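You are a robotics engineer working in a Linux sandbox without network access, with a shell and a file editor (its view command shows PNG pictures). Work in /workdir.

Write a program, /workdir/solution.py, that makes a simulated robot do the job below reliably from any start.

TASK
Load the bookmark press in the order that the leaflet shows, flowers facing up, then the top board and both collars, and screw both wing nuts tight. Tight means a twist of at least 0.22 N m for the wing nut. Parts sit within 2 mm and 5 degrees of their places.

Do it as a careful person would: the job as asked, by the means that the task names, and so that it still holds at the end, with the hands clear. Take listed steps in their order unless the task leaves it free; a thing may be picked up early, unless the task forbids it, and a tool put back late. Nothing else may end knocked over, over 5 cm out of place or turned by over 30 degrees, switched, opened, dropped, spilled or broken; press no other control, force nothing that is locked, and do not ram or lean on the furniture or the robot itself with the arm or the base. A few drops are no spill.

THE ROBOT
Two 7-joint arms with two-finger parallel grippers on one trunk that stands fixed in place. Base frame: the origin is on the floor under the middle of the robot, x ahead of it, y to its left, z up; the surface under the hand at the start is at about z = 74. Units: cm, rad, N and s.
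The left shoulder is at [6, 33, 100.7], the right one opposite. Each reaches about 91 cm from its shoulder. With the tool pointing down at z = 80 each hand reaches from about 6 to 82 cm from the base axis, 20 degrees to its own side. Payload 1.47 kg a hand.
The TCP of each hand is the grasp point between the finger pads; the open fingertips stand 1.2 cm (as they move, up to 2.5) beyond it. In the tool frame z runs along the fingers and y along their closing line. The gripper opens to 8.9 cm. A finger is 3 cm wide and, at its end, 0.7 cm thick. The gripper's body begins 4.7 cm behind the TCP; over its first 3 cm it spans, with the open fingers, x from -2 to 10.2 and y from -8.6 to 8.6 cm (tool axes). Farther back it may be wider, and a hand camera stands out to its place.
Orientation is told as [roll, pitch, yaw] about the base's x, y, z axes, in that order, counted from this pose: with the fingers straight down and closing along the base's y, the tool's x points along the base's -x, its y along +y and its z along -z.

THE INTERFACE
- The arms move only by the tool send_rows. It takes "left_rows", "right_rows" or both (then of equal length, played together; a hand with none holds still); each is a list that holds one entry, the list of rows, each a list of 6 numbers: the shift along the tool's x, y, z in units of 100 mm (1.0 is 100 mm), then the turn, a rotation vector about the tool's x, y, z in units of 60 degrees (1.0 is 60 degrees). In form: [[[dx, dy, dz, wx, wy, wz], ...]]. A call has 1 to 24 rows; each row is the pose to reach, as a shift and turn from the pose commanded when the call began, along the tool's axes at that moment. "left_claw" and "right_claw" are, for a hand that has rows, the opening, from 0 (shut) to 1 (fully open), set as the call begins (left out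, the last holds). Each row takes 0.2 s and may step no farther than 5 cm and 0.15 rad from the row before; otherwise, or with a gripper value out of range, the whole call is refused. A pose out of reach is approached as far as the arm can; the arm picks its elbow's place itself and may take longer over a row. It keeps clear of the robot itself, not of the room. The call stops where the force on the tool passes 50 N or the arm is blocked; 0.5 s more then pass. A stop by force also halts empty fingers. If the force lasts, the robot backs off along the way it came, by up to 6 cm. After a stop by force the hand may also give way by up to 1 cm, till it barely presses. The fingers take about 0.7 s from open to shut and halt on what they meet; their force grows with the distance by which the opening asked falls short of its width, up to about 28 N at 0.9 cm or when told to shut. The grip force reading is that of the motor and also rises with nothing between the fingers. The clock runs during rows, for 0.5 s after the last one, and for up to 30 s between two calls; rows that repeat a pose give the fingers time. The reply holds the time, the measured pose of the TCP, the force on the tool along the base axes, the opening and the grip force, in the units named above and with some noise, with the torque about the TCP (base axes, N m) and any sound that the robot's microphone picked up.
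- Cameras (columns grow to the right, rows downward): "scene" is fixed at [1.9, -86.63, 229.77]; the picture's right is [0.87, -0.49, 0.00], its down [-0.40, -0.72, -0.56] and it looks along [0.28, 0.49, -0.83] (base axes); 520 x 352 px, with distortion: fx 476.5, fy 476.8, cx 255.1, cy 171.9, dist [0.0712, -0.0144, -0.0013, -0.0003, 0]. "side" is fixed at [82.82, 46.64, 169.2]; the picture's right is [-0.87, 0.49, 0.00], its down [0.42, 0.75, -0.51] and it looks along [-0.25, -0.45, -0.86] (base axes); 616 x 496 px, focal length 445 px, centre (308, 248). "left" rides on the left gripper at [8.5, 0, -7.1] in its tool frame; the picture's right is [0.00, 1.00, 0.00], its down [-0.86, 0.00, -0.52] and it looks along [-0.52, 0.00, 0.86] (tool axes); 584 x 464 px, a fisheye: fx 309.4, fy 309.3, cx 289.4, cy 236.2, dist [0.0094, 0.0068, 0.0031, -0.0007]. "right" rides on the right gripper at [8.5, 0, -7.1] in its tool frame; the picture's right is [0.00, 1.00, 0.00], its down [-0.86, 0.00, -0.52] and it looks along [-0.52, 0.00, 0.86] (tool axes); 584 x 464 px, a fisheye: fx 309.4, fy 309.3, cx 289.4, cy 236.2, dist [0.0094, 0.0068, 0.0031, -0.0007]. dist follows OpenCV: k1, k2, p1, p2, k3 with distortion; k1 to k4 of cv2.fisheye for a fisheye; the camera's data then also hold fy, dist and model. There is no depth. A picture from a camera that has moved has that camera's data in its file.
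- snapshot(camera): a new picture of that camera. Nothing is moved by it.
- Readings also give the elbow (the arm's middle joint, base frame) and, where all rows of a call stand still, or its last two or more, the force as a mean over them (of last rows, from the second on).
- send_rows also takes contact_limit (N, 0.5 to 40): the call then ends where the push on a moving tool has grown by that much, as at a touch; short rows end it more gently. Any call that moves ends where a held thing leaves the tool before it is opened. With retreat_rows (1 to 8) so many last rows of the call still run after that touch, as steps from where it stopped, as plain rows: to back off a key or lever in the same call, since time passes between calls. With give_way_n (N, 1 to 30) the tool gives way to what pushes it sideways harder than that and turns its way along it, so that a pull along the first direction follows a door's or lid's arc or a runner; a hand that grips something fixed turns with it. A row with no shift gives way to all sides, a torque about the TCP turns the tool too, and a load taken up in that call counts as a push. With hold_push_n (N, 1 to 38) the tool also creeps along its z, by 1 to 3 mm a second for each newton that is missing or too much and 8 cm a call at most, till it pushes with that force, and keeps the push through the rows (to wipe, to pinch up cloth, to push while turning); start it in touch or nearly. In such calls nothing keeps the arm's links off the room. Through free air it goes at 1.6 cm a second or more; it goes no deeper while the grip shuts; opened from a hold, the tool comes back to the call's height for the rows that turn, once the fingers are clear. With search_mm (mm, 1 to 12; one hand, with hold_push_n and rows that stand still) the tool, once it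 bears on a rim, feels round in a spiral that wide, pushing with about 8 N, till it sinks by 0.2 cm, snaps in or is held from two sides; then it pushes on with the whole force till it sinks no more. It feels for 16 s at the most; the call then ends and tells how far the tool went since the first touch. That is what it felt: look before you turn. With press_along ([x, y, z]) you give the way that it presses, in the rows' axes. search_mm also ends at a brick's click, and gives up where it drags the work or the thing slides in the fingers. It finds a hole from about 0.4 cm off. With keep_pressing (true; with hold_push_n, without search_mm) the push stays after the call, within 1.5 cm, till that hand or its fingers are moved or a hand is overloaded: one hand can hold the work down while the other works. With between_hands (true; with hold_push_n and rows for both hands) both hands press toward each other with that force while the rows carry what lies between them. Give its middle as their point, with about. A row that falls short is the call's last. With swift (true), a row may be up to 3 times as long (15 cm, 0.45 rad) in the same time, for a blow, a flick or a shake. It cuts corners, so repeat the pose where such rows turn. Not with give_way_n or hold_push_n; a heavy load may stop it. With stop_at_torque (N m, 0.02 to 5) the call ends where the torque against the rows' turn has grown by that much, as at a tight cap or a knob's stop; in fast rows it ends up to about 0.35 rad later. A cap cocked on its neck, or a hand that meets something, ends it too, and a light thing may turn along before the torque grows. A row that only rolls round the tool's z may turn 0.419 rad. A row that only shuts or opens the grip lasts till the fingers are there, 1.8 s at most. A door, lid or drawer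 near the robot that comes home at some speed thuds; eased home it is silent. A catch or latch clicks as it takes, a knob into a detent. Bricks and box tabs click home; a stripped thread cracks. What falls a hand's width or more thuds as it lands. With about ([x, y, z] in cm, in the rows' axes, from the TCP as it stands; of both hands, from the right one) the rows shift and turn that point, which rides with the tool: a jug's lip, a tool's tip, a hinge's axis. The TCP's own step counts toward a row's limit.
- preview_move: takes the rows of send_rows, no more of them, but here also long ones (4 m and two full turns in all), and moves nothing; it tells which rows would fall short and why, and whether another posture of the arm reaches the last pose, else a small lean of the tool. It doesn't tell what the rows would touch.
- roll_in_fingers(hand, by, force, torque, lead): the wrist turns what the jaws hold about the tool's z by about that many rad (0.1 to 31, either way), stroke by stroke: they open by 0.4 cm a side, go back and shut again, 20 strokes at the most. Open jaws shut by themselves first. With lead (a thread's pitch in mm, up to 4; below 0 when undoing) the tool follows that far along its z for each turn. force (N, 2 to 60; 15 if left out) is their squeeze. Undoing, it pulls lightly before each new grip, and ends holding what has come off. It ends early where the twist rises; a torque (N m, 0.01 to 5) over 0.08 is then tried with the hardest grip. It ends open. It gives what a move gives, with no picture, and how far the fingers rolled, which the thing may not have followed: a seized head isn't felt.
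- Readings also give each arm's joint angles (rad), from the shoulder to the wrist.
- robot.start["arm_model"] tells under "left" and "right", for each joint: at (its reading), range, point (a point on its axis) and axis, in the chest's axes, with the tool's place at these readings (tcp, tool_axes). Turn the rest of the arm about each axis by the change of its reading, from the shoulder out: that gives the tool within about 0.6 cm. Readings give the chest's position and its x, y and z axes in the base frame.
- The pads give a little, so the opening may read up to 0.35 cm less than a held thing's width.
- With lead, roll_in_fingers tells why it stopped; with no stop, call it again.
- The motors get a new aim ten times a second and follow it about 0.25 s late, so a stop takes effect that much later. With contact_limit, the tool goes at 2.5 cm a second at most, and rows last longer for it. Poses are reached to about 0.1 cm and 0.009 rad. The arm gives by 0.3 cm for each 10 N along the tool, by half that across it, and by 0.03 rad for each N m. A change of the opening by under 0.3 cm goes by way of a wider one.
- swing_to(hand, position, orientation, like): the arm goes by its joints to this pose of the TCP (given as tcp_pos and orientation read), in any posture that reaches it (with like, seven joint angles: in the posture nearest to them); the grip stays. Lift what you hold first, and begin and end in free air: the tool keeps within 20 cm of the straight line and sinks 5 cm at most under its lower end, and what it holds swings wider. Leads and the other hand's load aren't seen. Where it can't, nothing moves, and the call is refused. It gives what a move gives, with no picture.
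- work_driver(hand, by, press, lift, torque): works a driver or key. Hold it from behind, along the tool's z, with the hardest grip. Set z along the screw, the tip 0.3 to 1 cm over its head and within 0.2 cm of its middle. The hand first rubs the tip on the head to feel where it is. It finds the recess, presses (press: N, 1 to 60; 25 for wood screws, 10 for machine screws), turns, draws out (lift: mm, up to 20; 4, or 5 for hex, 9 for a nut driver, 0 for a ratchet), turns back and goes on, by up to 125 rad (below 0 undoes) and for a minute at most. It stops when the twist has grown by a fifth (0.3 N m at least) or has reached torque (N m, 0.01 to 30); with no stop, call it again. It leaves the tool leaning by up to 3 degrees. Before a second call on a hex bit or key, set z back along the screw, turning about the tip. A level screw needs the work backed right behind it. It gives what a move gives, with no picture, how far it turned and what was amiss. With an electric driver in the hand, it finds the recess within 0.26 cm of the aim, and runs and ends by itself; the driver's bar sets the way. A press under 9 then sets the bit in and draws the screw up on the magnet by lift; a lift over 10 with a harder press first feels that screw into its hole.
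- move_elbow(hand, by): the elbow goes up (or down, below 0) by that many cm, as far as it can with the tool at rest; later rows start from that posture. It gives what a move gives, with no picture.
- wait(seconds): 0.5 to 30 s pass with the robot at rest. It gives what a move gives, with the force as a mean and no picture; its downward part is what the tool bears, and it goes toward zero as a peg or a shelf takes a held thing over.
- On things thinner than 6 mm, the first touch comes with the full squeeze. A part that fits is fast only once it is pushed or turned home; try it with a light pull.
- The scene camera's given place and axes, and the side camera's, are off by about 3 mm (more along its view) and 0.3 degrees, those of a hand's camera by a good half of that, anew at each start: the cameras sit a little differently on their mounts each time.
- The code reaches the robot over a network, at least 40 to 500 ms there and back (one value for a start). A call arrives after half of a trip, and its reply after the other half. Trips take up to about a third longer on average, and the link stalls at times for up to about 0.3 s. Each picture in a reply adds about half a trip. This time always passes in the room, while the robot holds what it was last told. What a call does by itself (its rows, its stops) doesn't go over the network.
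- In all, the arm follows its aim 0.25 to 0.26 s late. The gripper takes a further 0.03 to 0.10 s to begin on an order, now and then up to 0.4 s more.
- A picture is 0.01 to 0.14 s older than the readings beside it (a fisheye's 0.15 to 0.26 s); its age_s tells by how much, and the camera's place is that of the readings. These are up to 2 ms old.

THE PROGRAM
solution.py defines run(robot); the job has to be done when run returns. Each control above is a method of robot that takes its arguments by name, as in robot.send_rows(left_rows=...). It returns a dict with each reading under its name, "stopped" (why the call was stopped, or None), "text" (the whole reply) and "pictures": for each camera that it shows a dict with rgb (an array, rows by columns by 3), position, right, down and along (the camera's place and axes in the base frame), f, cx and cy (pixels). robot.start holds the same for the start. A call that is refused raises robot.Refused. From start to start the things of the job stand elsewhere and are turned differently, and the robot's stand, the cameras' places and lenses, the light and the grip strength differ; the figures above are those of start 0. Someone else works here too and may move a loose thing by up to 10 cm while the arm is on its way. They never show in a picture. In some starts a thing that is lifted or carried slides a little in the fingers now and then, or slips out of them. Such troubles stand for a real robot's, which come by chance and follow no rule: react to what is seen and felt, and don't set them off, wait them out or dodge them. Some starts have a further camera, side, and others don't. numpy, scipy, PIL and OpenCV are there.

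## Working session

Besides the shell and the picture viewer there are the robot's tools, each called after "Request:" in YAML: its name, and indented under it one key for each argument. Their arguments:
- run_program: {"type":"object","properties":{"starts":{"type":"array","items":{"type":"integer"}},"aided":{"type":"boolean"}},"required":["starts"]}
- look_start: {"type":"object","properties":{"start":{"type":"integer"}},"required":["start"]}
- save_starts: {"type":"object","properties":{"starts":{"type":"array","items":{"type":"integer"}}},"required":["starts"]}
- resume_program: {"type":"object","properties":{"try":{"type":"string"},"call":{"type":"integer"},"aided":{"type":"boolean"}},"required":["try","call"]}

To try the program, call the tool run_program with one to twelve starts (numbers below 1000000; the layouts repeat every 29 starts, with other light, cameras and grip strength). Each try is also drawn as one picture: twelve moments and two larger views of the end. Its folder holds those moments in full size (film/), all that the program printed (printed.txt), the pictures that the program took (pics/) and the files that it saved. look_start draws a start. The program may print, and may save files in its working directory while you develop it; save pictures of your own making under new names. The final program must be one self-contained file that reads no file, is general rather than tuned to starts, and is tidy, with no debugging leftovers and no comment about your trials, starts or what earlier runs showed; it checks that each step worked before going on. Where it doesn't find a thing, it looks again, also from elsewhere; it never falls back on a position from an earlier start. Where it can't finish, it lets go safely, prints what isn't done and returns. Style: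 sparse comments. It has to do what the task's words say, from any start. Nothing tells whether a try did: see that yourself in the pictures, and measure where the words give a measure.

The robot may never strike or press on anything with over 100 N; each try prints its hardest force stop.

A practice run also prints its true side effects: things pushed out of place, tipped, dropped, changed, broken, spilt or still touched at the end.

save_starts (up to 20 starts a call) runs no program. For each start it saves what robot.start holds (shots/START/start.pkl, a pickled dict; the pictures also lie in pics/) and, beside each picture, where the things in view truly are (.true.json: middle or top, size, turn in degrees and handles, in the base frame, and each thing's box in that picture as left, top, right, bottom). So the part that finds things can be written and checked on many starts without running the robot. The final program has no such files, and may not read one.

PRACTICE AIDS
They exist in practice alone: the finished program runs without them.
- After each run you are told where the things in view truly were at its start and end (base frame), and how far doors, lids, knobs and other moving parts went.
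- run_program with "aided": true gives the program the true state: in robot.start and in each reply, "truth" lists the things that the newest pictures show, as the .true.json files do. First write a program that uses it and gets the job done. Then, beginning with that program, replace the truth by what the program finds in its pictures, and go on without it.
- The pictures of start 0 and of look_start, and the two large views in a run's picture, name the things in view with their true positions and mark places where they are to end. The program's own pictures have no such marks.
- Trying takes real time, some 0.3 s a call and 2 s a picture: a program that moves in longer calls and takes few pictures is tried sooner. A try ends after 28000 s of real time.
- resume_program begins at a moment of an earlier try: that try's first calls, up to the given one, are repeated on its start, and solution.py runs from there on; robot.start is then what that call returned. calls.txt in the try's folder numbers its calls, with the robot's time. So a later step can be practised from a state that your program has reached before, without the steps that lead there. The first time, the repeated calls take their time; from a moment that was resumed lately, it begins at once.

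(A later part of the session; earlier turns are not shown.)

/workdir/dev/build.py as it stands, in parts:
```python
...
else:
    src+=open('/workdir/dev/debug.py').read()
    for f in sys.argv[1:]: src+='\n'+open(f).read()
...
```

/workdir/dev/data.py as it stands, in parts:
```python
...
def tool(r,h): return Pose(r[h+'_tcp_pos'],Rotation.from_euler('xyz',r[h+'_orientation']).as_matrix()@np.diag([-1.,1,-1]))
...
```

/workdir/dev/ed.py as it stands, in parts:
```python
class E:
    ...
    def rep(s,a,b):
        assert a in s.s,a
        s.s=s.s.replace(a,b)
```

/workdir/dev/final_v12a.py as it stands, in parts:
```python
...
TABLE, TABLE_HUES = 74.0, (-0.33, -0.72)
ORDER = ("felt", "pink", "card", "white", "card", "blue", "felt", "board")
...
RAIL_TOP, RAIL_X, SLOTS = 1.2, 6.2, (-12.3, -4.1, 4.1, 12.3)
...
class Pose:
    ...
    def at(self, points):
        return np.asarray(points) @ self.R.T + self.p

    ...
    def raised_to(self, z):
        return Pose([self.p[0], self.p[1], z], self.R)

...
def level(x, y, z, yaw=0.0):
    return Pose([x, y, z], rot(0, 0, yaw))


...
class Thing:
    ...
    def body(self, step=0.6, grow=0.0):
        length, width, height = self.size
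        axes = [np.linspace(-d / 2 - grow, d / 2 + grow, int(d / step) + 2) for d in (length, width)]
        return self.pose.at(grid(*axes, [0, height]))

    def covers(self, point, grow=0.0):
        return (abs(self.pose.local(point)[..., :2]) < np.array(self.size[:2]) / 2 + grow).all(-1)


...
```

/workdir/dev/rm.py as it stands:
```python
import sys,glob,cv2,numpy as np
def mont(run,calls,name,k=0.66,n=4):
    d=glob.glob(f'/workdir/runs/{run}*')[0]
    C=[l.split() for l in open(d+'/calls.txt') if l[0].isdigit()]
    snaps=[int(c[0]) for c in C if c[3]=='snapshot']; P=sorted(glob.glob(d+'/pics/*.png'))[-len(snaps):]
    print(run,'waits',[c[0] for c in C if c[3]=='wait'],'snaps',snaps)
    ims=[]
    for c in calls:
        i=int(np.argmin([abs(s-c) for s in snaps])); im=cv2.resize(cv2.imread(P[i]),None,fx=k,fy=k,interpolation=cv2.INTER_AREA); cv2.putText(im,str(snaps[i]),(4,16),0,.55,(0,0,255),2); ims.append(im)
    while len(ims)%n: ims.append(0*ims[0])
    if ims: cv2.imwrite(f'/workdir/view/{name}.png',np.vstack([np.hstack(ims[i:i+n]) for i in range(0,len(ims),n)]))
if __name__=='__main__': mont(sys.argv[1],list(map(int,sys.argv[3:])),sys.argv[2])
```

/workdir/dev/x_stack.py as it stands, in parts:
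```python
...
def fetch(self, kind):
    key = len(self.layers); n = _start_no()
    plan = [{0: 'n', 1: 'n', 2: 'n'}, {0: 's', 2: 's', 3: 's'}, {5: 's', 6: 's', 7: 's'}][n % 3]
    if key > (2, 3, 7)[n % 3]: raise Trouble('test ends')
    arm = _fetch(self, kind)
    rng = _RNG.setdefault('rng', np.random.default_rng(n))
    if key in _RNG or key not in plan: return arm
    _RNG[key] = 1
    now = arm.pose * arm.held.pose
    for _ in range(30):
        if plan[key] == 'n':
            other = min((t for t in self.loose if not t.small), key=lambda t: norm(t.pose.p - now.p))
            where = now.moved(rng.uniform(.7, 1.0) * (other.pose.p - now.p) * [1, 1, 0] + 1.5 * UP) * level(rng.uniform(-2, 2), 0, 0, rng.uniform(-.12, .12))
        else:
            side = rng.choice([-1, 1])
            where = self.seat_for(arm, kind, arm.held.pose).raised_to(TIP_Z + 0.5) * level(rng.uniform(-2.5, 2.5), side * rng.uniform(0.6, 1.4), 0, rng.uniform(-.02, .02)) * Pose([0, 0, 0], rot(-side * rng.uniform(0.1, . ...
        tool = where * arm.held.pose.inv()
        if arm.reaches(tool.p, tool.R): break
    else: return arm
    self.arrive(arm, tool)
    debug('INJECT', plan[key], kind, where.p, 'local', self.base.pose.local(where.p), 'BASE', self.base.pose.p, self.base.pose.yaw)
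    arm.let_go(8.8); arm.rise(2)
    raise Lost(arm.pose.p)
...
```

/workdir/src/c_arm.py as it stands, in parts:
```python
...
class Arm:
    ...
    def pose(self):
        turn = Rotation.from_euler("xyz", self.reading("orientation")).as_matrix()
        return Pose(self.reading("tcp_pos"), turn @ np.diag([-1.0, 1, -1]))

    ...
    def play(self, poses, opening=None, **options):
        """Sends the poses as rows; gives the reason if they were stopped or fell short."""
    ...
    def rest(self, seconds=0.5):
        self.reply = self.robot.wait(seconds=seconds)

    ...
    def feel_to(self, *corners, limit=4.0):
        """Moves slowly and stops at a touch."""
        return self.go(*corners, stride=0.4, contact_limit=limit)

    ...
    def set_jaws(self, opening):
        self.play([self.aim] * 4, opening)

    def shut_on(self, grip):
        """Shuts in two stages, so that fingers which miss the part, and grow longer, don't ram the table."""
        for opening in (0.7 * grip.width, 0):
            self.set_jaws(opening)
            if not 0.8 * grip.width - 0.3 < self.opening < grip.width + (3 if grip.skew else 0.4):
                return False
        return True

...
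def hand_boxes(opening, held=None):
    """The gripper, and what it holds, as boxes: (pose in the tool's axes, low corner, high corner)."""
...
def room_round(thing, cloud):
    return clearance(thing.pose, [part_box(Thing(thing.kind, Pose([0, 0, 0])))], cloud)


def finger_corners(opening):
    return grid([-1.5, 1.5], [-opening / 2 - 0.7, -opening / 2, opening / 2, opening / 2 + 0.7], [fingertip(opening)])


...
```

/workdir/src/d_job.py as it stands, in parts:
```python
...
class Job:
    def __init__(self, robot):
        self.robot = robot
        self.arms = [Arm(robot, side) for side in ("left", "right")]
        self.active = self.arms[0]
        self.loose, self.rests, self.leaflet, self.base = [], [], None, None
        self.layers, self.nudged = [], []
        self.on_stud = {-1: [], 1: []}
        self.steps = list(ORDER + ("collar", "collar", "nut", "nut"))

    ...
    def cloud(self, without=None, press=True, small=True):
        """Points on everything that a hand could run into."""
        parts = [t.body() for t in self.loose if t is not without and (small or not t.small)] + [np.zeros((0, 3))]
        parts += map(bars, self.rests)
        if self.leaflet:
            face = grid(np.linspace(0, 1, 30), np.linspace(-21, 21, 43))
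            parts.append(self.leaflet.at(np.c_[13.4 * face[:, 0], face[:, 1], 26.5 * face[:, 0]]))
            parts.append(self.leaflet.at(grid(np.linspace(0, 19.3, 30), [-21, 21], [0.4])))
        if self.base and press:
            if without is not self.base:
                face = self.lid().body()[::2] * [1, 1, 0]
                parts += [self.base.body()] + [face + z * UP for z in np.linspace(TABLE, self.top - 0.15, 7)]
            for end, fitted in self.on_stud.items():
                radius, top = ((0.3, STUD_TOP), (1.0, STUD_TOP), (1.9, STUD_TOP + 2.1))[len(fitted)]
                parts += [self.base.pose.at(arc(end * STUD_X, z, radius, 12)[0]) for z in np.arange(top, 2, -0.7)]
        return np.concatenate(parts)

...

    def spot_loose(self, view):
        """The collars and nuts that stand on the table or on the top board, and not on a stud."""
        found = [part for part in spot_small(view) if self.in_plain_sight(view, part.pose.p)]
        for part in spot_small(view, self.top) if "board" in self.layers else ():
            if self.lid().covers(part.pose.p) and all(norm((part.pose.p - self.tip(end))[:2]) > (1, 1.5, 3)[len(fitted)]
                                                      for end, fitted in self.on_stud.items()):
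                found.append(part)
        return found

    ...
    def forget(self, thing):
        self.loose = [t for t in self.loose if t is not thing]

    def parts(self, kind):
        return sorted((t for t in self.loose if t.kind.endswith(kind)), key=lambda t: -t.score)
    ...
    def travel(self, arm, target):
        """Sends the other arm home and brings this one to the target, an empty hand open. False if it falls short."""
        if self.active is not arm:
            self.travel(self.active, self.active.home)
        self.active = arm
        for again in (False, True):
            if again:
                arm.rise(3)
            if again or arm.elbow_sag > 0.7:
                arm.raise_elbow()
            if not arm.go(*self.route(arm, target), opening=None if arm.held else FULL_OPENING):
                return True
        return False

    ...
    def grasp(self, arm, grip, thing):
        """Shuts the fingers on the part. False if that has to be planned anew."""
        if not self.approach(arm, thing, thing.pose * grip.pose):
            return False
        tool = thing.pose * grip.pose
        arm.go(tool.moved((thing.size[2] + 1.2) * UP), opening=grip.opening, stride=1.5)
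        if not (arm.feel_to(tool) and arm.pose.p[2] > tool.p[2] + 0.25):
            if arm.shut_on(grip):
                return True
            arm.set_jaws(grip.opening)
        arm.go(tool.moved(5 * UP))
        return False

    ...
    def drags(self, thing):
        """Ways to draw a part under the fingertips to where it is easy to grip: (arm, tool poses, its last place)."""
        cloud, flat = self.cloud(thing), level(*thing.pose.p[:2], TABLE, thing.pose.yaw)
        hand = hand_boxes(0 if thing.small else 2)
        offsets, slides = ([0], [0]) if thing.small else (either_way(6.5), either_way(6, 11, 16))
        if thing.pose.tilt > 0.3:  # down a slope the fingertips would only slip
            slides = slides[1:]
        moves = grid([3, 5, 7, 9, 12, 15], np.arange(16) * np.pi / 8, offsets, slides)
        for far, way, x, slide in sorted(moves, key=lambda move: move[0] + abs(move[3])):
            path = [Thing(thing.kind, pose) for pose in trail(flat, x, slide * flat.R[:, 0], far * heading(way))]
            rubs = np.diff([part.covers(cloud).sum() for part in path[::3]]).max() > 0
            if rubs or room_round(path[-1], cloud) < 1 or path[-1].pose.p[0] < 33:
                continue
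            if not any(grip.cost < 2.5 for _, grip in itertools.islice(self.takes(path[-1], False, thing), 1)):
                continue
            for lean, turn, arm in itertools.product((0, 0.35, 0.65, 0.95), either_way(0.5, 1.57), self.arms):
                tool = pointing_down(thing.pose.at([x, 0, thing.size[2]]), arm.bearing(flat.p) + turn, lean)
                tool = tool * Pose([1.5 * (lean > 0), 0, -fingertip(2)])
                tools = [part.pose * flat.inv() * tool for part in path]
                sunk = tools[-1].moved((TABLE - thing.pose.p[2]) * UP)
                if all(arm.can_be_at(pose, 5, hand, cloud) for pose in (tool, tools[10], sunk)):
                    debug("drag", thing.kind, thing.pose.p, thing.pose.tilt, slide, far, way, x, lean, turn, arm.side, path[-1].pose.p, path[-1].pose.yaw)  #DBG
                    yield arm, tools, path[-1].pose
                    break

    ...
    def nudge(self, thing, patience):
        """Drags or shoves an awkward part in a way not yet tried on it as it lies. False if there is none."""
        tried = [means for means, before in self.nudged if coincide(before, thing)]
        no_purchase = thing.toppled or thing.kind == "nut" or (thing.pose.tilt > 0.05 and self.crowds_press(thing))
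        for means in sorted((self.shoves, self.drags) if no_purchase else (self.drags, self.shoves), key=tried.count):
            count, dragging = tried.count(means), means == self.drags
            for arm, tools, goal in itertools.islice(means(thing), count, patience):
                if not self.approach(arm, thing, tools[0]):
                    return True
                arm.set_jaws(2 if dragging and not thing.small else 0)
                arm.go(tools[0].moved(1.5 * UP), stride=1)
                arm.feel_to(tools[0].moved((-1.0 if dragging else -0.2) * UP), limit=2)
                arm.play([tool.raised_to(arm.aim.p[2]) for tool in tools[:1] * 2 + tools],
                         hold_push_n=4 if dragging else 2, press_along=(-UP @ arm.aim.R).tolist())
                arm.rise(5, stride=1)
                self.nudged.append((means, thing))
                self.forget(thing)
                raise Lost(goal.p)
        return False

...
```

```bash
cd /workdir && awk -F'[][]' '$2>=123 && $2<=150' runs/042_start513/log.txt | grep -v "^\[.*\] \(lid\|tip\|studs\)" | sed 's/np.float64//g;s/np.int64//g' | cut -c1-200; echo; awk -F'[][]' '$2>=131 && $2<=196' runs/042_start537/log.txt | sed 's/np.float64//g;s/np.int64//g'| cut -c1-200; echo;  awk -F'[][]' '$2>=83 && $2<=160' runs/042_start531/log.txt | sed 's/np.float64//g;s/np.int64//g'| grep -v fallen | cut -c1-180; python dev/rm.py 042_start537 a 141 143 150 153 155 159 177 179 >/dev/null
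```

```text
[123]  mv r 9 [ 43.59 -33.39  81.1 ] err [-0.   -0.08 -0.03] op 5.17 F [-0.5  0.   0.9] Tz -0.02 sag 0.01 J7 -1.34  
[123] INJECT n card [ 43.637 -33.377  79.213] local [-28.874  11.039   5.213] BASE [55.158 -4.692 74.   ] 1.554
[124]  mv r 4 [ 43.52 -33.37  81.1 ] err [-0.07 -0.03 -0.02] op 8.80 F [0.8 0.2 0. ] Tz -0.01 sag 0.01 J7 -1.33 {right_claw:0.993} 
[125]  mv r 7 [ 43.63 -33.32  83.1 ] err [ 0.04  0.02 -0.02] op 8.80 F [-0.8 -0.6 -1.1] Tz 0.01 sag 0.01 J7 -1.34  
[125] LOST card [ 43.63 -33.32  83.1 ]
[126]  mv r 16 [ 43.56 -33.31  96.03] err [-0.07  0.01  0.03] op 8.80 F [-0.2  0.5  0.5] Tz 0.00 sag 0.07 J7 -0.06 {right_claw:1.000} 
[128]  mv r 10 [ 43.58 -33.28  99.99] err [-0.05  0.04 -0.01] op 8.80 F [0.  0.  0.3] Tz 0.02 sag 0.01 J7 -1.21 {right_claw:1.000} 
[130]  mv r 19 [ 43.66 -33.32 100.01] err [0.03 0.   0.01] op 8.80 F [-0.2 -0.2  0.2] Tz -0.02 sag 0.14 J7 1.09 {right_claw:1.000} 
[131] fallen [ 43.6   -33.472  75.358] 0.039 0.993 ['card', 'card', 'card']
[131] fallen [ 43.645 -33.483  76.17 ] 0.149 0.671 ['card', 'card', 'card']
[131] searched card [('card', array([47.393, 22.667, 75.204]), 0.0, 4.98), ('card', array([ 43.6  , -33.472,  75.358]), 0.04, 0.99)]
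[131] drag card [ 43.6   -33.472  75.358] 0.039 -11.000 9.000 4.712 0.000 0 -0.500 right [ 40.883 -53.131  74.   ] 1.321
[132]  mv r 11 [ 43.58 -33.49  83.24] err [-0.03 -0.01 -0.04] op 8.80 F [-0.1 -0.2 -0.1] Tz -0.02 sag 0.02 J7 0.48 {right_claw:1.000} 
[134]  mv r 8 [ 38.77 -32.32  87.24] err [ 0.01 -0.07 -0.02] op 8.80 F [-0.6 -0.3 -0.2] Tz -0.04 sag 0.11 J7 0.41 {right_claw:1.000} 
[136]  mv r 8 [ 43.63 -33.47  83.26] err [ 0.03  0.01 -0.  ] op 8.80 F [ 0.7 -0.1 -0.6] Tz 0.01 sag 0.03 J7 0.47 {right_claw:1.000} 
[136] seen card [ 43.576 -33.485  75.387] [-0.024 -0.014  0.029] dyaw -0.000 tilt 0.037 {0:1.000 1:1.000 2:1.000 3:1.000 4:1.000 5:1.000}
[137]  mv r 4 [ 43.62 -33.47  83.26] err [ 0.01  0.01 -0.  ] op 1.94 F [ 0.   0.5 -0.3] Tz 0.00 sag 0.04 J7 0.48 {right_claw:0.226} 
[138]  mv r 10 [ 43.58 -33.51  79.79] err [-0.03 -0.03  0.01] op 1.94 F [-0.3  0.2 -0.7] Tz -0.01 sag 0.01 J7 0.52  
[139]  mv r 8 [ 43.54 -33.5   78.39] err [-0.07 -0.02  1.11] op 1.94 F [ 0.3 -0.1  0.5] Tz -0.01 sag 0.02 J7 0.54 {contact_limit:2} stopped in row 6 (right hand): the force on the tool changed by as m
[140]  mv r 23 [ 40.78 -53.11  78.39] err [-0.01  0.02  0.01] op 1.94 F [-0.6  2.7  4.9] Tz -0.02 sag 0.01 J7 0.00 {hold_push_n:4 press_along:[-0.0006524483536542748, -0.0009829983462709211, 0.9999993
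[141]  mv r 11 [ 40.84 -53.05  83.28] err [0.05 0.08 0.13] op 1.94 F [-0.9  0.7  0. ] Tz 0.02 sag 0.00 J7 -0.01  
[141] LOST card [ 40.883 -53.131  74.   ]
[142]  mv r 9 [ 40.94 -53.13  95.99] err [ 0.06  0.   -0.01] op 8.90 F [0.2 0.1 0.5] Tz 0.01 sag 0.01 J7 -0.01 {right_claw:1.000} 
[144]  mv r 10 [ 40.94 -53.19  99.96] err [ 0.06 -0.06 -0.04] op 8.90 F [-0.1  0.  -0.7] Tz 0.01 sag 0.02 J7 -1.19 {right_claw:1.000} 
[146]  mv r 19 [ 40.92 -53.15 100.  ] err [ 0.04 -0.02  0.  ] op 8.90 F [-0.3 -0.1 -0.5] Tz 0.05 sag 0.05 J7 1.16 {right_claw:1.000} 
[147] fallen [ 41.631 -51.262  75.405] 0.033 0.993 ['card', 'card', 'card']
[147] searched card [('card', array([47.393, 22.667, 75.204]), 0.0, 4.98), ('card', array([ 41.631, -51.262,  75.405]), 0.03, 0.99)]
[147] fetch card [ 41.631 -51.262  75.405] right True cost 0.000 skew 0.000 [-0.    -0.     1.885]
[148]  mv r 10 [ 41.66 -51.3   82.31] err [-0.03 -0.04  0.02] op 8.90 F [0.6 0.5 0.5] Tz -0.03 sag 0.00 J7 1.36 {right_claw:1.000} 
[150]  mv r 8 [ 36.82 -50.07  86.32] err [0.   0.06 0.02] op 8.90 F [0.2 0.  0.2] Tz 0.00 sag 0.04 J7 1.27 {right_claw:1.000} 

[131]  mv r 9 [ 48.2  -33.97  81.03] err [-0.05 -0.02  0.03] op 5.22 F [ 0.9 -0.1 -0.6] Tz 0.01 sag 0.03 J7 1.58  
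[131] INJECT n card [ 48.217 -33.959  79.151] local [  8.323 -30.373   5.151] BASE [38.293 -4.071 74.   ] 0.053
[132]  mv r 4 [ 48.2  -33.97  81.02] err [-0.03 -0.01  0.01] op 8.88 F [ 0.1 -0.1  0.1] Tz 0.01 sag 0.03 J7 1.58 {right_claw:0.993} 
[133]  mv r 7 [ 48.25 -34.01  83.11] err [ 0.02 -0.05  0.1 ] op 8.88 F [-0.8  0.6 -0.7] Tz 0.00 sag 0.01 J7 1.59  
[133] LOST card [ 48.25 -34.01  83.11]
[134]  mv r 18 [ 48.21 -33.97  95.95] err [-0.04  0.04 -0.05] op 8.88 F [-0.3  0.6 -0.6] Tz -0.05 sag 0.03 J7 0.03 {right_claw:1.000} 
[136]  mv r 10 [ 48.3  -34.01 100.03] err [0.05 0.   0.03] op 8.88 F [-0.3 -0.5 -0.6] Tz -0.02 sag 0.05 J7 -1.16 {right_claw:1.000} 
[138]  mv r 19 [ 48.3  -34.12  99.95] err [ 0.05 -0.11 -0.05] op 8.88 F [ 0.6  0.4 -0.2] Tz -0.04 sag 0.01 J7 1.21 {right_claw:1.000} 
[139] fallen [ 48.222 -34.046  75.378] 0.030 0.991 ['card', 'card', 'card']
[139] searched card [('card', array([45.4  , 27.455, 75.199]), 0.0, 4.83), ('card', array([ 48.222, -34.046,  75.378]), 0.03, 0.99)]
[139] fetch card [ 48.222 -34.046  75.378] right True cost 0.760 skew 0.000 [0.    0.    2.265]
[140]  mv r 24 [ 48.25 -34.07  82.74] err [-0.04 -0.03  0.07] op 8.88 F [0.6 0.3 0.3] Tz -0.02 sag 0.02 J7 -1.54 {right_claw:1.000} 
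[141]  mv r 2 [ 48.24 -34.08  82.63] err [-0.05 -0.04 -0.01] op 8.88 F [-0.1 -0.1  0.1] Tz -0.02 sag 0.02 J7 -1.54 {right_claw:1.000} 
[143]  mv r 8 [ 43.29 -33.76  86.51] err [ 0.01 -0.02 -0.13] op 8.88 F [ 0.   0.8 -0.3] Tz -0.02 sag 0.03 J7 -1.50 {right_claw:1.000} 
[145]  mv r 8 [ 48.28 -34.03  82.66] err [0.01 0.03 0.02] op 8.88 F [-0.6  1.1 -0.1] Tz 0.02 sag 0.02 J7 -1.54 {right_claw:1.000} 
[145] seen card [ 48.24  -34.06   75.363] [ 0.018 -0.014 -0.015] dyaw -0.000 tilt 0.065 {0:1.000 1:1.000 2:1.000 3:1.000 4:1.000 5:1.000}
[146]  mv r 9 [ 48.36 -34.02  79.23] err [-0.03  0.03  0.01] op 6.68 F [ 0.7 -0.1  0.2] Tz -0.02 sag 0.05 J7 -1.58 {right_claw:0.745} 
[147]  mv r 6 [ 48.36 -34.12  77.64] err [-0.03 -0.07  0.02] op 6.68 F [-0.3 -0.8  0.6] Tz -0.01 sag 0.06 J7 -1.57 {contact_limit:4.000} 
[148]  mv r 4 [ 48.36 -34.11  77.65] err [-0.02 -0.03  0.02] op 5.20 F [ 0.5 -0.7  0.9] Tz -0.04 sag 0.06 J7 -1.58 {right_claw:0.411} 
[149]  mv r 4 [ 48.36 -34.11  77.65] err [-0.02 -0.03  0.02] op 5.20 F [-0.4  0.6  0.1] Tz -0.04 sag 0.06 J7 -1.58 {right_claw:0.000} 
[150]  mv r 9 [ 48.4  -34.    80.11] err [ 0.02  0.08 -0.02] op 5.20 F [ 0.1 -0.2  0.2] Tz 0.02 sag 0.04 J7 -1.55  
[151] held card q 0.960 [0.075 0.027 2.287] rv [ 0.     0.004 -0.003] {0:1.000 2:1.000 4:0.917 5:1.000}
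[152]  mv r 22 [ 48.57 -34.18  86.28] err [ 10.34 -30.13   1.79] op 0.00 F [-0.3 -0.2 -1. ] Tz -0.01 sag 0.02 J7 -1.53  stopped in row 4 (right hand): the held thing left the tool; the commanded pose 
[153] LOST card [ 48.463 -34.111  83.955]
[154]  mv r 18 [ 48.47 -34.03  95.99] err [ 0.01  0.08 -0.01] op 8.88 F [ 0.  -0.5  0.3] Tz -0.03 sag 0.02 J7 0.03 {right_claw:1.000} 
[156]  mv r 10 [ 48.48 -34.09  99.96] err [ 0.02  0.02 -0.04] op 8.88 F [0.3 0.4 0.9] Tz 0.02 sag 0.04 J7 -1.16 {right_claw:1.000} 
[158]  mv r 19 [ 48.5  -34.13  99.98] err [ 0.04 -0.02 -0.02] op 8.88 F [0.5 0.8 0.5] Tz 0.00 sag 0.00 J7 1.21 {right_claw:1.000} 
[159] fallen [ 49.883 -34.272  75.198] 0.000 0.997 ['card', 'card', 'card']
[159] fallen [ 44.061 -33.786  75.185] 0.000 0.995 ['blue', 'blue', 'blue']
[159] searched card [('card', array([45.4  , 27.455, 75.199]), 0.0, 4.83), ('card', array([ 49.883, -34.272,  75.198]), 0.0, 1.0)]
[159] drag card [ 49.883 -34.272  75.198] 0.000 -16.000 3.000 5.105 0.000 0 0.000 right [ 50.265 -53.025  74.   ] 1.523
[160]  mv r 15 [ 49.85 -34.3   83.15] err [-0.03 -0.03  0.03] op 8.88 F [0.8 0.6 0.1] Tz 0.00 sag 0.01 J7 -0.02 {right_claw:1.000} 
[162]  mv r 8 [ 44.79 -34.04  87.03] err [-0.09  0.01 -0.1 ] op 8.88 F [-0.4  0.4 -0.1] Tz 0.00 sag 0.01 J7 0.01 {right_claw:1.000} 
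[164]  mv r 8 [ 49.9  -34.32  83.07] err [ 0.03 -0.04 -0.06] op 8.88 F [ 0.3 -0.1  0. ] Tz 0.00 sag 0.00 J7 -0.02 {right_claw:1.000} 
[164] seen card [ 49.892 -34.29   75.192] [ 0.009 -0.018 -0.006] dyaw 0.000 tilt 0.001 {0:1.000 1:1.000 2:1.000 3:1.000 4:1.000 5:1.000}
[165]  mv r 4 [ 49.9  -34.32  83.08] err [ 0.02 -0.02 -0.03] op 2.02 F [0.  0.5 0.1] Tz 0.00 sag 0.00 J7 -0.02 {right_claw:0.226} 
[166]  mv r 10 [ 49.85 -34.23  79.67] err [-0.03  0.04  0.05] op 2.02 F [0.3 0.1 0.3] Tz 0.00 sag 0.02 J7 -0.01  
[167]  mv r 8 [ 49.9  -34.28  78.13] err [ 0.02 -0.01  1.01] op 2.02 F [-0.1 -0.2  1. ] Tz 0.00 sag 0.02 J7 -0.01 {contact_limit:2} stopped in row 6 (right hand): the force on the tool changed by as m
[168]  mv r 23 [ 50.12 -53.1   78.13] err [-0.04 -0.08  0.01] op 2.02 F [-0.7  2.5  5.2] Tz -0.05 sag 0.07 J7 -0.48 {hold_push_n:4 press_along:[-0.0006536707616971194, -0.002286714171062192, 0.9999971
[169]  mv r 11 [ 50.14 -53.15  83.03] err [-0.02 -0.13  0.15] op 2.02 F [-0.1 -0.3  0.5] Tz -0.03 sag 0.05 J7 -0.45  
[169] LOST card [ 50.265 -53.025  74.   ]
[170]  mv r 9 [ 50.3  -53.02  95.99] err [ 0.04  0.01 -0.01] op 8.87 F [-0.2  1.  -0.6] Tz 0.02 sag 0.01 J7 -0.01 {right_claw:1.000} 
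[172]  mv r 10 [ 50.27 -53.02 100.03] err [0.01 0.01 0.03] op 8.87 F [-0.3  0.6  0.7] Tz 0.00 sag 0.00 J7 -1.20 {right_claw:1.000} 
[174]  mv r 19 [ 50.32 -53.09 100.02] err [ 0.06 -0.06  0.02] op 8.87 F [-0.3 -0.7  0.2] Tz 0.04 sag 0.00 J7 1.19 {right_claw:1.000} 
[175] fallen [ 44.214 -47.179  75.188] 0.001 1.000 ['blue', 'blue', 'blue']
[175] fallen [ 50.196 -48.495  75.199] 0.000 0.997 ['card', 'card', 'card']
[175] searched card [('card', array([45.4  , 27.455, 75.199]), 0.0, 4.83), ('card', array([ 50.196, -48.495,  75.199]), 0.0, 1.0)]
[175] fetch card [ 50.196 -48.495  75.199] right True cost 0.000 skew 0.000 [-0.    -0.     1.885]
[176]  mv r 11 [ 50.22 -48.46  82.07] err [ 0.02  0.03 -0.01] op 8.87 F [-1.   0.2 -0.3] Tz 0.02 sag 0.04 J7 1.17 {right_claw:1.000} 
[177] seen card [ 50.181 -48.458  75.191] [-0.015  0.037 -0.008] dyaw 0.000 tilt 0.000 {0:1.000 1:1.000 2:1.000 3:1.000 4:1.000 5:1.000}
[178]  mv r 9 [ 50.14 -48.43  78.62] err [-0.04  0.03 -0.06] op 6.58 F [ 0.4 -0.3 -0.1] Tz -0.01 sag 0.06 J7 1.15 {right_claw:0.745} 
[179]  mv r 5 [ 50.19 -48.47  77.45] err [ 0.01 -0.01  0.37] op 6.58 F [0.7 0.2 0.7] Tz 0.01 sag 0.07 J7 1.15 {contact_limit:4.000} stopped in row 5 (right hand): the force on the tool changed by as m
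[180]  mv r 8 [ 50.17 -48.57  82.11] err [-0.01 -0.11  0.03] op 6.58 F [-0.3  0.4  0.5] Tz -0.02 sag 0.04 J7 1.17  
[180] fetch card [ 50.181 -48.458  75.191] right True cost 0.000 skew 0.000 [-0.    -0.     1.885]
[181]  mv r 2 [ 50.2  -48.44  82.03] err [ 0.02  0.02 -0.05] op 8.88 F [ 0.3 -1.4 -0.1] Tz -0.02 sag 0.05 J7 1.17 {right_claw:1.000} 
[182] seen card [ 50.173 -48.505  75.193] [-0.008 -0.047  0.002] dyaw -0.001 tilt 0.000 {0:1.000 1:1.000 2:0.969 3:1.000 4:1.000 5:1.000}
[183]  mv r 9 [ 50.19 -48.55  78.65] err [ 0.02 -0.04 -0.03] op 6.61 F [ 0.3 -0.1 -0.2] Tz 0.00 sag 0.07 J7 1.15 {right_claw:0.745} 
[184]  mv r 5 [ 50.25 -48.49  77.45] err [0.08 0.02 0.37] op 6.61 F [-0.2  0.3  1.2] Tz 0.02 sag 0.06 J7 1.14 {contact_limit:4.000} stopped in row 5 (right hand): the force on the tool changed by as m
[185]  mv r 8 [ 50.2  -48.5   82.12] err [0.03 0.01 0.04] op 6.61 F [ 0.3 -0.5 -1. ] Tz 0.01 sag 0.05 J7 1.17  
[185] fetch card [ 50.173 -48.505  75.193] right True cost 0.000 skew 0.000 [-0.    -0.     1.885]
[186]  mv r 2 [ 50.2  -48.5   82.11] err [0.03 0.01 0.03] op 8.89 F [ 0.3 -0.3 -0.1] Tz 0.00 sag 0.05 J7 1.17 {right_claw:1.000} 
[187] seen card [ 50.179 -48.479  75.196] [0.006 0.026 0.003] dyaw 0.001 tilt 0.000 {0:1.000 1:1.000 2:1.000 3:1.000 4:1.000 5:1.000}
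[188]  mv r 9 [ 50.13 -48.47  78.61] err [-0.05  0.01 -0.07] op 6.59 F [0.5 0.2 1. ] Tz 0.05 sag 0.06 J7 1.15 {right_claw:0.745} 
[189]  mv r 5 [ 50.17 -48.46  77.43] err [-0.01  0.02  0.35] op 6.59 F [-0.3  0.5  0.8] Tz 0.01 sag 0.06 J7 1.14 {contact_limit:4.000} stopped in row 5 (right hand): the force on the tool changed by a
[190]  mv r 8 [ 50.1  -48.43  82.07] err [-0.08  0.05 -0.01] op 6.59 F [-0.3  0.8 -0.4] Tz 0.00 sag 0.05 J7 1.17  
[190] fetch card [ 50.179 -48.479  75.196] right True cost 0.000 skew 0.000 [-0.    -0.     1.885]
[191]  mv r 2 [ 50.17 -48.56  82.05] err [-0.01 -0.08 -0.03] op 8.86 F [-0.3 -0.4  0.2] Tz -0.02 sag 0.05 J7 1.16 {right_claw:1.000} 
[192] seen card [ 50.186 -48.5    75.196] [ 0.006 -0.021  0.   ] dyaw -0.001 tilt 0.000 {0:1.000 1:1.000 2:1.000 3:1.000 4:1.000 5:1.000}
[193]  mv r 9 [ 50.2  -48.48  78.77] err [0.01 0.02 0.09] op 6.58 F [ 0.6 -0.3 -0.2] Tz 0.03 sag 0.06 J7 1.15 {right_claw:0.745} 
[194]  mv r 6 [ 50.22 -48.49  77.45] err [0.03 0.01 0.37] op 6.58 F [0.1 0.3 0.7] Tz -0.02 sag 0.06 J7 1.13 {contact_limit:4.000} stopped in row 6 (right hand): the force on the tool changed by as muc
[195]  mv r 8 [ 50.22 -48.5   82.06] err [ 0.03  0.   -0.02] op 6.58 F [ 0.2 -0.8 -0.8] Tz 0.01 sag 0.05 J7 1.15  
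[195] fetch card [ 50.186 -48.5    75.196] right True cost 0.000 skew 0.000 [-0.    -0.     1.885]
[196]  mv r 2 [ 50.22 -48.49  82.05] err [ 0.03  0.01 -0.03] op 8.88 F [ 0.5 -1.   0.9] Tz 0.00 sag 0.05 J7 1.15 {right_claw:1.000} 

[83]  mv r 7 [ 64.53 -25.13  83.02] err [ 0.01  0.03 -0.07] op 8.88 F [-0.2  0.1  0. ] Tz 0.01 sag 0.17 J7 1.45  
[83] LOST pink [ 64.53 -25.13  83.02]
[84]  mv r 18 [ 64.47 -25.1   96.09] err [-0.06  0.03  0.09] op 8.88 F [-0.5 -0.7 -0.1] Tz 0.00 sag 0.03 J7 -0.01 {right_claw:1.000} 
[86]  mv r 10 [ 64.58 -25.14 100.03] err [ 0.05 -0.01  0.03] op 8.88 F [-0.4 -0.1  0.5] Tz -0.03 sag 0.07 J7 -1.17 {right_claw:1.000} 
[88]  mv r 19 [ 64.56 -25.17  99.98] err [ 0.03 -0.04 -0.02] op 8.88 F [ 0.1  0.7 -0.4] Tz -0.03 sag 0.08 J7 1.15 {right_claw:1.000} 
[89] searched pink [('pink', array([ 65.486, -25.071,  75.625]), 0.01, 1.0)]
[89] fetch pink [ 65.486 -25.071  75.625] right True cost 0.760 skew 0.000 [-0.    -0.     2.265]
[90]  mv r 10 [ 65.42 -25.14  82.91] err [-0.05 -0.06  0.02] op 8.88 F [0.3 0.3 0.5] Tz 0.03 sag 0.12 J7 1.39 {right_claw:1.000} 
[91] seen pink [ 65.467 -25.075  75.616] [-0.019 -0.004 -0.008] dyaw -0.001 tilt 0.008 {0:1.000 1:1.000 2:1.000 3:1.000 4:1.000 5:1.000}
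[92]  mv r 9 [ 65.46 -25.08  79.3 ] err [ 0.01  0.01 -0.08] op 6.56 F [-0.3 -0.7  0.2] Tz 0.02 sag 0.12 J7 1.38 {right_claw:0.745} 
[93]  mv r 5 [ 65.5  -25.05  77.91] err [0.05 0.04 0.03] op 6.56 F [-0.5 -0.3 -0.4] Tz 0.03 sag 0.14 J7 1.37 {contact_limit:4.000} 
[94]  mv r 4 [ 65.63 -25.05  78.28] err [0.16 0.03 0.39] op 3.65 F [-0.4  0.2  4.7] Tz -0.01 sag 0.13 J7 1.37 {right_claw:0.411} 
[95]  mv r 4 [ 65.61 -25.05  78.31] err [0.14 0.03 0.42] op 6.57 F [-0.7 -0.5 -0.6] Tz 0.00 sag 0.14 J7 1.37 {right_claw:0.745} 
[96]  mv r 8 [ 65.46 -25.16  82.97] err [ 0.01 -0.07  0.09] op 6.57 F [-0.2 -0.3 -1.3] Tz 0.02 sag 0.12 J7 1.38  
[96] fetch pink [ 65.467 -25.075  75.616] right True cost 0.760 skew 0.000 [-0.    -0.     2.265]
[97]  mv r 2 [ 65.46 -25.15  82.86] err [ 0.01 -0.06 -0.02] op 8.87 F [0.2 0.7 0.4] Tz 0.00 sag 0.11 J7 1.38 {right_claw:1.000} 
[99]  mv r 8 [ 60.57 -26.16  86.87] err [-0.01  0.08 -0.  ] op 8.87 F [-0.1  0.1  0.8] Tz -0.01 sag 0.09 J7 1.39 {right_claw:1.000} 
[101]  mv r 8 [ 65.43 -25.19  82.89] err [-0.03 -0.07  0.02] op 8.87 F [ 0.4 -0.4 -0.8] Tz -0.01 sag 0.12 J7 1.39 {right_claw:1.000} 
[101] seen pink [ 65.783 -24.999  75.577] [ 0.317  0.077 -0.04 ] dyaw -0.001 tilt 0.013 {0:0.000 1:0.929 2:0.062 3:0.857 4:0.167 5:0.167}
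[101] LOST pink [ 65.467 -25.075  75.616]
[102]  mv r 17 [ 65.43 -25.08  96.04] err [-0.04 -0.    0.04] op 8.87 F [ 0.1 -0.1  0.5] Tz 0.01 sag 0.02 J7 0.01 {right_claw:1.000} 
[104]  mv r 10 [ 65.49 -25.08  99.99] err [ 0.02 -0.   -0.01] op 8.87 F [-0.1  0.  -1.1] Tz 0.00 sag 0.10 J7 -1.14 {right_claw:1.000} 
[106]  mv r 19 [ 65.44 -25.03  99.99] err [-0.03  0.05 -0.01] op 8.87 F [ 0.1 -0.5 -0.3] Tz 0.03 sag 0.07 J7 1.17 {right_claw:1.000} 
[107] searched pink [('pink', array([ 66.615, -24.767,  75.567]), 0.01, 1.0)]
[107] fetch pink [ 66.615 -24.767  75.567] right True cost 0.760 skew 0.000 [-0.    -0.     2.265]
[108]  mv r 10 [ 66.62 -24.79  82.76] err [ 0.02 -0.03 -0.07] op 8.87 F [0.2 1.3 0.5] Tz 0.01 sag 0.10 J7 1.41 {right_claw:1.000} 
[110]  mv r 8 [ 61.77 -25.84  86.84] err [0.04 0.03 0.03] op 8.87 F [-0.8 -0.3 -0.1] Tz 0.00 sag 0.08 J7 1.42 {right_claw:1.000} 
[112]  mv r 8 [ 66.52 -24.74  82.73] err [-0.09  0.03 -0.08] op 8.87 F [-0.6  0.4 -0.8] Tz 0.02 sag 0.10 J7 1.41 {right_claw:1.000} 
[112] seen pink [ 66.635 -24.819  75.62 ] [ 0.019 -0.052  0.053] dyaw -0.003 tilt 0.004 {0:1.000 1:1.000 2:1.000 3:1.000 4:1.000 5:1.000}
[113]  mv r 9 [ 66.63 -24.83  79.43] err [ 0.   -0.    0.04] op 6.57 F [ 0.4  0.3 -0.2] Tz 0.01 sag 0.11 J7 1.41 {right_claw:0.745} 
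[114]  mv r 5 [ 66.6  -24.76  77.9 ] err [-0.03  0.07  0.01] op 6.57 F [ 0.3 -0.7  0.9] Tz 0.00 sag 0.09 J7 1.40 {contact_limit:4.000} 
[115]  mv r 4 [ 66.59 -24.76  77.9 ] err [-0.03  0.04  0.01] op 5.19 F [ 0.2 -1.2 -0.3] Tz -0.01 sag 0.09 J7 1.40 {right_claw:0.411} 
[116]  mv r 4 [ 66.6  -24.76  77.9 ] err [-0.02  0.04  0.01] op 5.19 F [ 0.1  0.1 -0.5] Tz -0.02 sag 0.09 J7 1.40 {right_claw:0.000} 
[117]  mv r 9 [ 66.61 -24.81  80.39] err [-0.01 -0.01 -0.  ] op 5.19 F [-0.6 -0.3  0.3] Tz -0.03 sag 0.10 J7 1.40  
[118] held pink q 1.000 [ 0.082 -0.025  2.273] rv [-0.     0.004 -0.001] {0:1.000 1:1.000 2:1.000 4:1.000 5:1.000}
[119]  mv r 24 [64.85 -9.33 84.76] err [  1.71 -14.19  -0.13] op 0.04 F [0.2 0.6 0.7] Tz 0.00 sag 0.10 J7 0.25  stopped in row 15 (right hand): the held thing left the tool; the co
[120] LOST pink [65.045 -9.584 82.487]
[121]  mv r 9 [65.15 -9.79 96.05] err [ 0.11 -0.21  0.05] op 8.85 F [ 0.2  0.8 -0.3] Tz 0.00 sag 0.12 J7 0.06 {right_claw:1.000} 
[123]  mv r 10 [ 65.1   -9.68 100.04] err [ 0.06 -0.1   0.04] op 8.85 F [-0.7 -0.6  0.6] Tz -0.04 sag 0.23 J7 -1.09 {right_claw:1.000} 
[125]  mv r 19 [65.07 -9.67 99.99] err [ 0.03 -0.09 -0.01] op 8.85 F [ 0.6  0.1 -0.4] Tz 0.00 sag 0.02 J7 1.20 {right_claw:1.000} 
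[126] searched pink [('pink', array([ 65.247, -11.765,  74.966]), 0.36, 0.99)]
[126] drag pink [ 65.247 -11.765  74.966] 0.365 -6.000 3.000 0.785 0.000 0 1.570 right [ 61.39  -10.144  74.   ] 0.084
[127]  mv r 24 [ 65.24 -11.74  82.74] err [ 0.   -0.09 -0.05] op 8.85 F [0.1 0.1 0.4] Tz 0.01 sag 0.30 J7 -1.37 {right_claw:1.000} 
[128]  mv r 2 [ 65.24 -11.74  82.73] err [ 0.   -0.08 -0.04] op 8.85 F [-0.4 -0.3 -0.3] Tz 0.01 sag 0.31 J7 -1.38 {right_claw:1.000} 
[130]  mv r 8 [ 65.73 -16.78  86.84] err [ 0.07 -0.1   0.09] op 8.85 F [-0.2  0.8 -0.1] Tz 0.03 sag 0.27 J7 -1.48 {right_claw:1.000} 
[132]  mv r 8 [ 65.25 -11.76  82.69] err [ 0.01 -0.06 -0.06] op 8.85 F [ 0.3 -0.2  0.7] Tz 0.00 sag 0.29 J7 -1.38 {right_claw:1.000} 
[132] seen pink [ 65.272 -11.77   74.847] [ 0.025 -0.006 -0.119] dyaw 0.000 tilt 0.333 {0:1.000 1:1.000 2:1.000 3:1.000 4:1.000 5:1.000}
[133]  mv r 4 [ 65.25 -11.76  82.69] err [ 0.01 -0.04 -0.04] op 2.02 F [-0.3  0.5  0.2] Tz 0.01 sag 0.29 J7 -1.38 {right_claw:0.226} 
[134]  mv r 10 [ 65.17 -11.66  79.26] err [-0.07 -0.   -0.01] op 2.02 F [-0.6  0.3  0. ] Tz 0.03 sag 0.31 J7 -1.37  
[135]  mv r 8 [ 65.24 -11.49  77.18] err [0.   0.17 0.41] op 2.02 F [-0.5  0.4  1.1] Tz 0.02 sag 0.30 J7 -1.36 {contact_limit:2} stopped in row 8 (right hand): the force on the too
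[136]  mv r 23 [61.27 -9.97 76.81] err [-0.01  0.1  -0.36] op 2.07 F [-0.6 -2.9  4.2] Tz 0.01 sag 0.30 J7 -1.29 {hold_push_n:4 press_along:[-1.9146482900551243e-07, -0.001305763184
[137]  mv r 11 [ 61.29 -10.01  81.54] err [ 0.01  0.06 -0.07] op 2.05 F [-0.5  0.2  0.7] Tz 0.00 sag 0.30 J7 -1.32  
[137] LOST pink [ 61.39  -10.144  74.   ]
[138]  mv r 17 [ 61.4  -10.06  96.16] err [0.01 0.08 0.16] op 8.89 F [ 0.8 -0.1  0.2] Tz 0.02 sag 0.09 J7 0.07 {right_claw:1.000} 
[140]  mv r 10 [ 61.32 -10.07 100.02] err [-0.07  0.07  0.02] op 8.89 F [0.2 0.5 0.5] Tz 0.00 sag 0.19 J7 -1.10 {right_claw:1.000} 
[142]  mv r 19 [ 61.29 -10.06  99.97] err [-0.1   0.08 -0.03] op 8.89 F [ 0.  -0.2  0.5] Tz 0.01 sag 0.00 J7 1.20 {right_claw:1.000} 
[143] searched pink [('pink', array([ 60.501, -11.443,  74.004]), 0.0, 1.0)]
[143] fetch pink [ 60.501 -11.443  74.004] right True cost 1.220 skew 0.000 [-2.3    0.     2.265]
[144]  mv r 13 [ 58.22 -11.72  81.35] err [ 0.   -0.01  0.08] op 8.89 F [0.  0.  0.4] Tz 0.02 sag 0.09 J7 0.34 {right_claw:1.000} 
[145] seen pink [ 60.484 -11.44   73.995] [-0.017  0.003 -0.009] dyaw -0.002 tilt 0.000 {0:1.000 1:1.000 2:1.000 4:1.000 5:1.000}
[146]  mv r 9 [ 58.28 -11.76  77.74] err [ 0.08 -0.05 -0.02] op 6.62 F [-0.5  0.4  0.5] Tz -0.02 sag 0.09 J7 0.35 {right_claw:0.745} 
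[147]  mv r 5 [ 58.18 -11.7   76.57] err [-0.02  0.01  0.31] op 6.62 F [ 0.7 -0.3  0.2] Tz 0.00 sag 0.08 J7 0.36 {contact_limit:4.000} stopped in row 5 (right hand): the force on t
[148]  mv r 8 [ 58.21 -11.65  81.21] err [ 0.01  0.06 -0.05] op 6.62 F [-0.5 -0.4 -0.3] Tz 0.02 sag 0.08 J7 0.34  
[148] fetch pink [ 60.484 -11.44   73.995] right True cost 1.220 skew 0.000 [-2.3    0.     2.265]
[149]  mv r 2 [ 58.21 -11.65  81.2 ] err [ 0.01  0.06 -0.06] op 8.88 F [ 0.   0.  -0.2] Tz 0.01 sag 0.08 J7 0.34 {right_claw:1.000} 
[150] seen pink [ 60.492 -11.427  73.998] [0.008 0.013 0.003] dyaw -0.000 tilt 0.001 {0:1.000 1:1.000 2:1.000 4:1.000 5:1.000}
[151]  mv r 9 [ 58.19 -11.74  77.86] err [-0.02 -0.05  0.1 ] op 6.60 F [ 0.3 -0.8  0.3] Tz 0.01 sag 0.08 J7 0.35 {right_claw:0.745} 
[152]  mv r 5 [ 58.2  -11.73  76.58] err [-0.01 -0.04  0.32] op 6.60 F [-1.5 -1.1  0.9] Tz -0.01 sag 0.08 J7 0.35 {contact_limit:4.000} stopped in row 5 (right hand): the force on 
[153]  mv r 8 [ 58.2  -11.68  81.24] err [-0.01  0.01 -0.02] op 6.60 F [-0.3  0.5 -0.4] Tz 0.00 sag 0.07 J7 0.34  
[153] fetch pink [ 60.492 -11.427  73.998] right True cost 1.220 skew 0.000 [-2.3    0.     2.265]
[154]  mv r 2 [ 58.2  -11.69  81.23] err [-0.01  0.   -0.03] op 8.87 F [0.2 0.6 1. ] Tz 0.03 sag 0.07 J7 0.34 {right_claw:1.000} 
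[155] seen pink [ 60.493 -11.464  73.992] [ 0.001 -0.037 -0.006] dyaw 0.000 tilt 0.000 {0:1.000 1:1.000 2:1.000 4:1.000 5:1.000}
[156]  mv r 9 [ 58.21 -11.79  77.74] err [ 0.   -0.06 -0.02] op 6.63 F [-1.  -0.6  0.3] Tz -0.01 sag 0.09 J7 0.35 {right_claw:0.745} 
[157]  mv r 5 [ 58.22 -11.71  76.59] err [0.01 0.02 0.33] op 6.63 F [ 0.7 -0.4  0.9] Tz 0.02 sag 0.08 J7 0.35 {contact_limit:4.000} stopped in row 5 (right hand): the force on the 
[158]  mv r 8 [ 58.22 -11.77  81.28] err [ 0.01 -0.04  0.02] op 6.63 F [-0.5  0.8  0.3] Tz 0.03 sag 0.07 J7 0.34  
[158] fetch pink [ 60.493 -11.464  73.992] right True cost 1.220 skew 0.000 [-2.3    0.     2.265]
[159]  mv r 2 [ 58.22 -11.77  81.28] err [ 0.01 -0.04  0.02] op 8.89 F [-1.1 -0.9  0.3] Tz 0.00 sag 0.07 J7 0.34 {right_claw:1.000} 
[160] seen pink [ 60.492 -11.457  73.999] [-0.     0.007  0.007] dyaw 0.000 tilt 0.000 {0:1.000 1:1.000 2:1.000 4:1.000 5:1.000}
```

View /workdir/view/a.png

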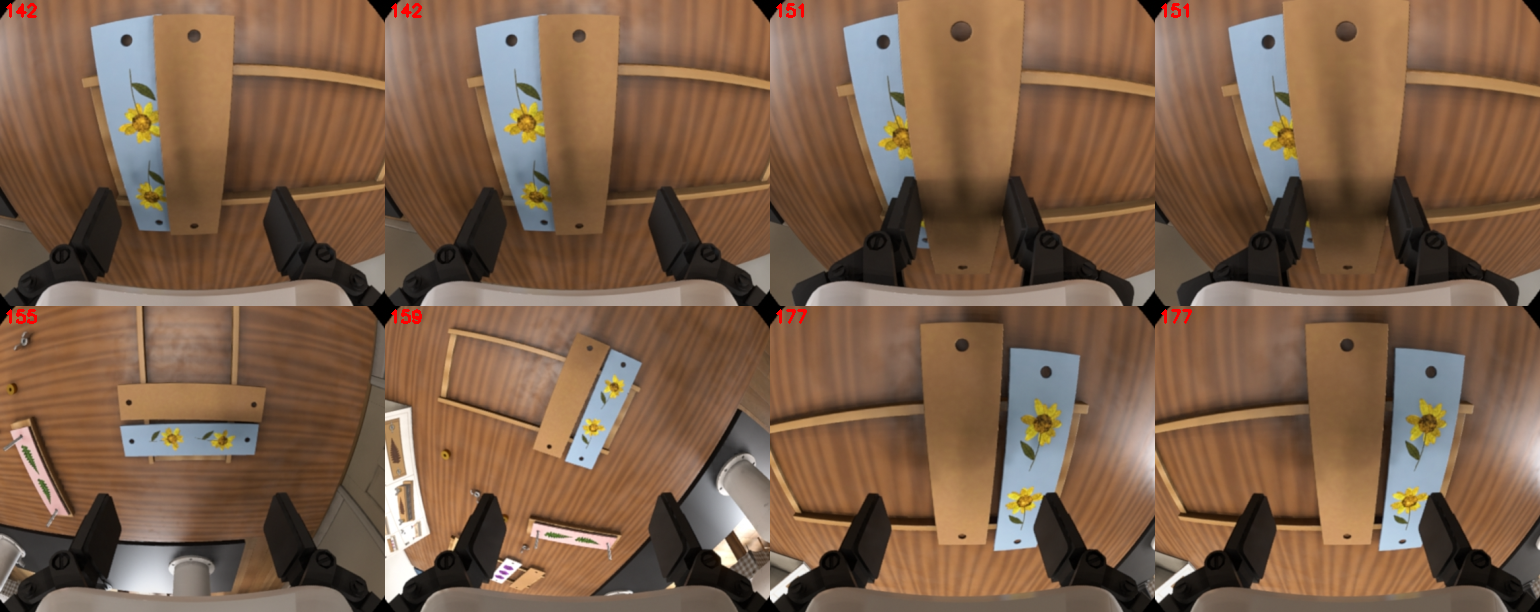

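```bash
cd /workdir && sed -n '/^def bars/,/^def spot_leaflet/p' src/b_see.py | head -8; python - <<'E'
import sys; sys.path.insert(0,'/workdir/dev')
from ed import E
with E('src/d_job.py') as e:
    e.rep("self.layers, self.nudged = [], []","self.layers, self.nudged, self.bumps = [], [], []")
    e.rep('''        parts += map(bars, self.rests)
''','''        parts += [*map(bars, self.rests), *self.bumps[1:]]  # a single bump may have been chance
''')
    e.rep('''    def spot_loose(self, view):''','''    def lies_on_rest(self, thing):
        return thing.body(30)[:, 2].min() > TABLE + 0.8 and any(rest.covers(thing.pose.p) for rest in self.rests)

    def spot_loose(self, view):''')
    e.rep('''        if not (arm.feel_to(tool) and arm.pose.p[2] > tool.p[2] + 0.25):
            if arm.shut_on(grip):
                return True
            arm.set_jaws(grip.opening)
''','''        if arm.feel_to(tool) and arm.pose.p[2] > tool.p[2] + 0.25:
            self.bumps += [arm.pose.at(finger_corners(arm.opening))] * (thing.kind in ORDER)
        elif arm.shut_on(grip):
            self.bumps = []
            return True
        else:
            arm.set_jaws(grip.opening)
''')
    e.rep('''        self.loose = [t for t in self.loose if t is not thing]

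    def parts''','''        self.loose, self.bumps = [t for t in self.loose if t is not thing], []

    def parts''')
    e.rep('''            self.bumps = []
            return True
''','''            return True
''')
    e.rep('''        cloud, flat = self.cloud(thing), level(*thing.pose.p[:2], TABLE, thing.pose.yaw)
        hand = hand_boxes(0 if thing.small else 2)
''','''        cloud, hand, on_rest = self.cloud(thing), hand_boxes(0 if thing.small else 2), self.lies_on_rest(thing)
        flat = level(*thing.pose.p[:2], TABLE + RAIL_TOP * on_rest, thing.pose.yaw)
        obstacles = cloud[cloud[:, 2] > flat.p[2] + 0.1] if on_rest else cloud
''')
    e.rep('''            rubs = np.diff([part.covers(cloud).sum() for part in path[::3]]).max() > 0
            if rubs or room_round(path[-1], cloud) < 1 or''','''            rubs = np.diff([part.covers(obstacles).sum() for part in path[::3]]).max() > 0
            if rubs or room_round(path[-1], obstacles) < 1 + 1.5 * on_rest or''')
    e.rep('''                arm.play([tool.raised_to(arm.aim.p[2]) for tool in tools[:1] * 2 + tools],
                         hold_push_n=4 if dragging else 2, press_along''','''                push = 1.5 if self.lies_on_rest(thing) else 4 if dragging else 2  # a firm push takes the rest along
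                arm.play([tool.raised_to(arm.aim.p[2]) for tool in tools[:1] * 2 + tools],
                         hold_push_n=push, press_along''')
with E('dev/x_stack.py') as e:
    e.rep("rng.uniform(.7, 1.0)","rng.uniform(.25, .55)")
    e.rep("rng.uniform(-.12, .12)","rng.uniform(-.05, .05)")
E
python dev/build.py dev/x_stack.py; awk 'length>120 && !/DBG/' src/*.py; grep -h "^\[.*\] drag" runs/0[23]*/log.txt | sed 's/\[ */[/g' | awk '{z=$6+0; if (z>75.05 && $7<0.1) print}' | cut -c1-120 | awk '{print $3,$4,$5,$6,$7,$8,$9}' | sort | uniq -c | sort -k2 | head -40
```

```text
def bars(rest):
    """Points on the rails and cross bars of a rest."""
    return rest.pose.at(np.r_[grid([-6.6, -5.8, 5.8, 6.6], np.linspace(-16.5, 16.5, 56), [RAIL_TOP]),
                              grid(np.linspace(-6, 6, 21), [-16.4, -15.8, -15.2, 15.2, 15.8, 16.4], [0.4])])


def spot_rests(views, plates):
    """The rests under the plates that lie on rails."""
2097 lines
      1 nut [44.66 12.435 79.499] 0.000 0.000 7.000
```

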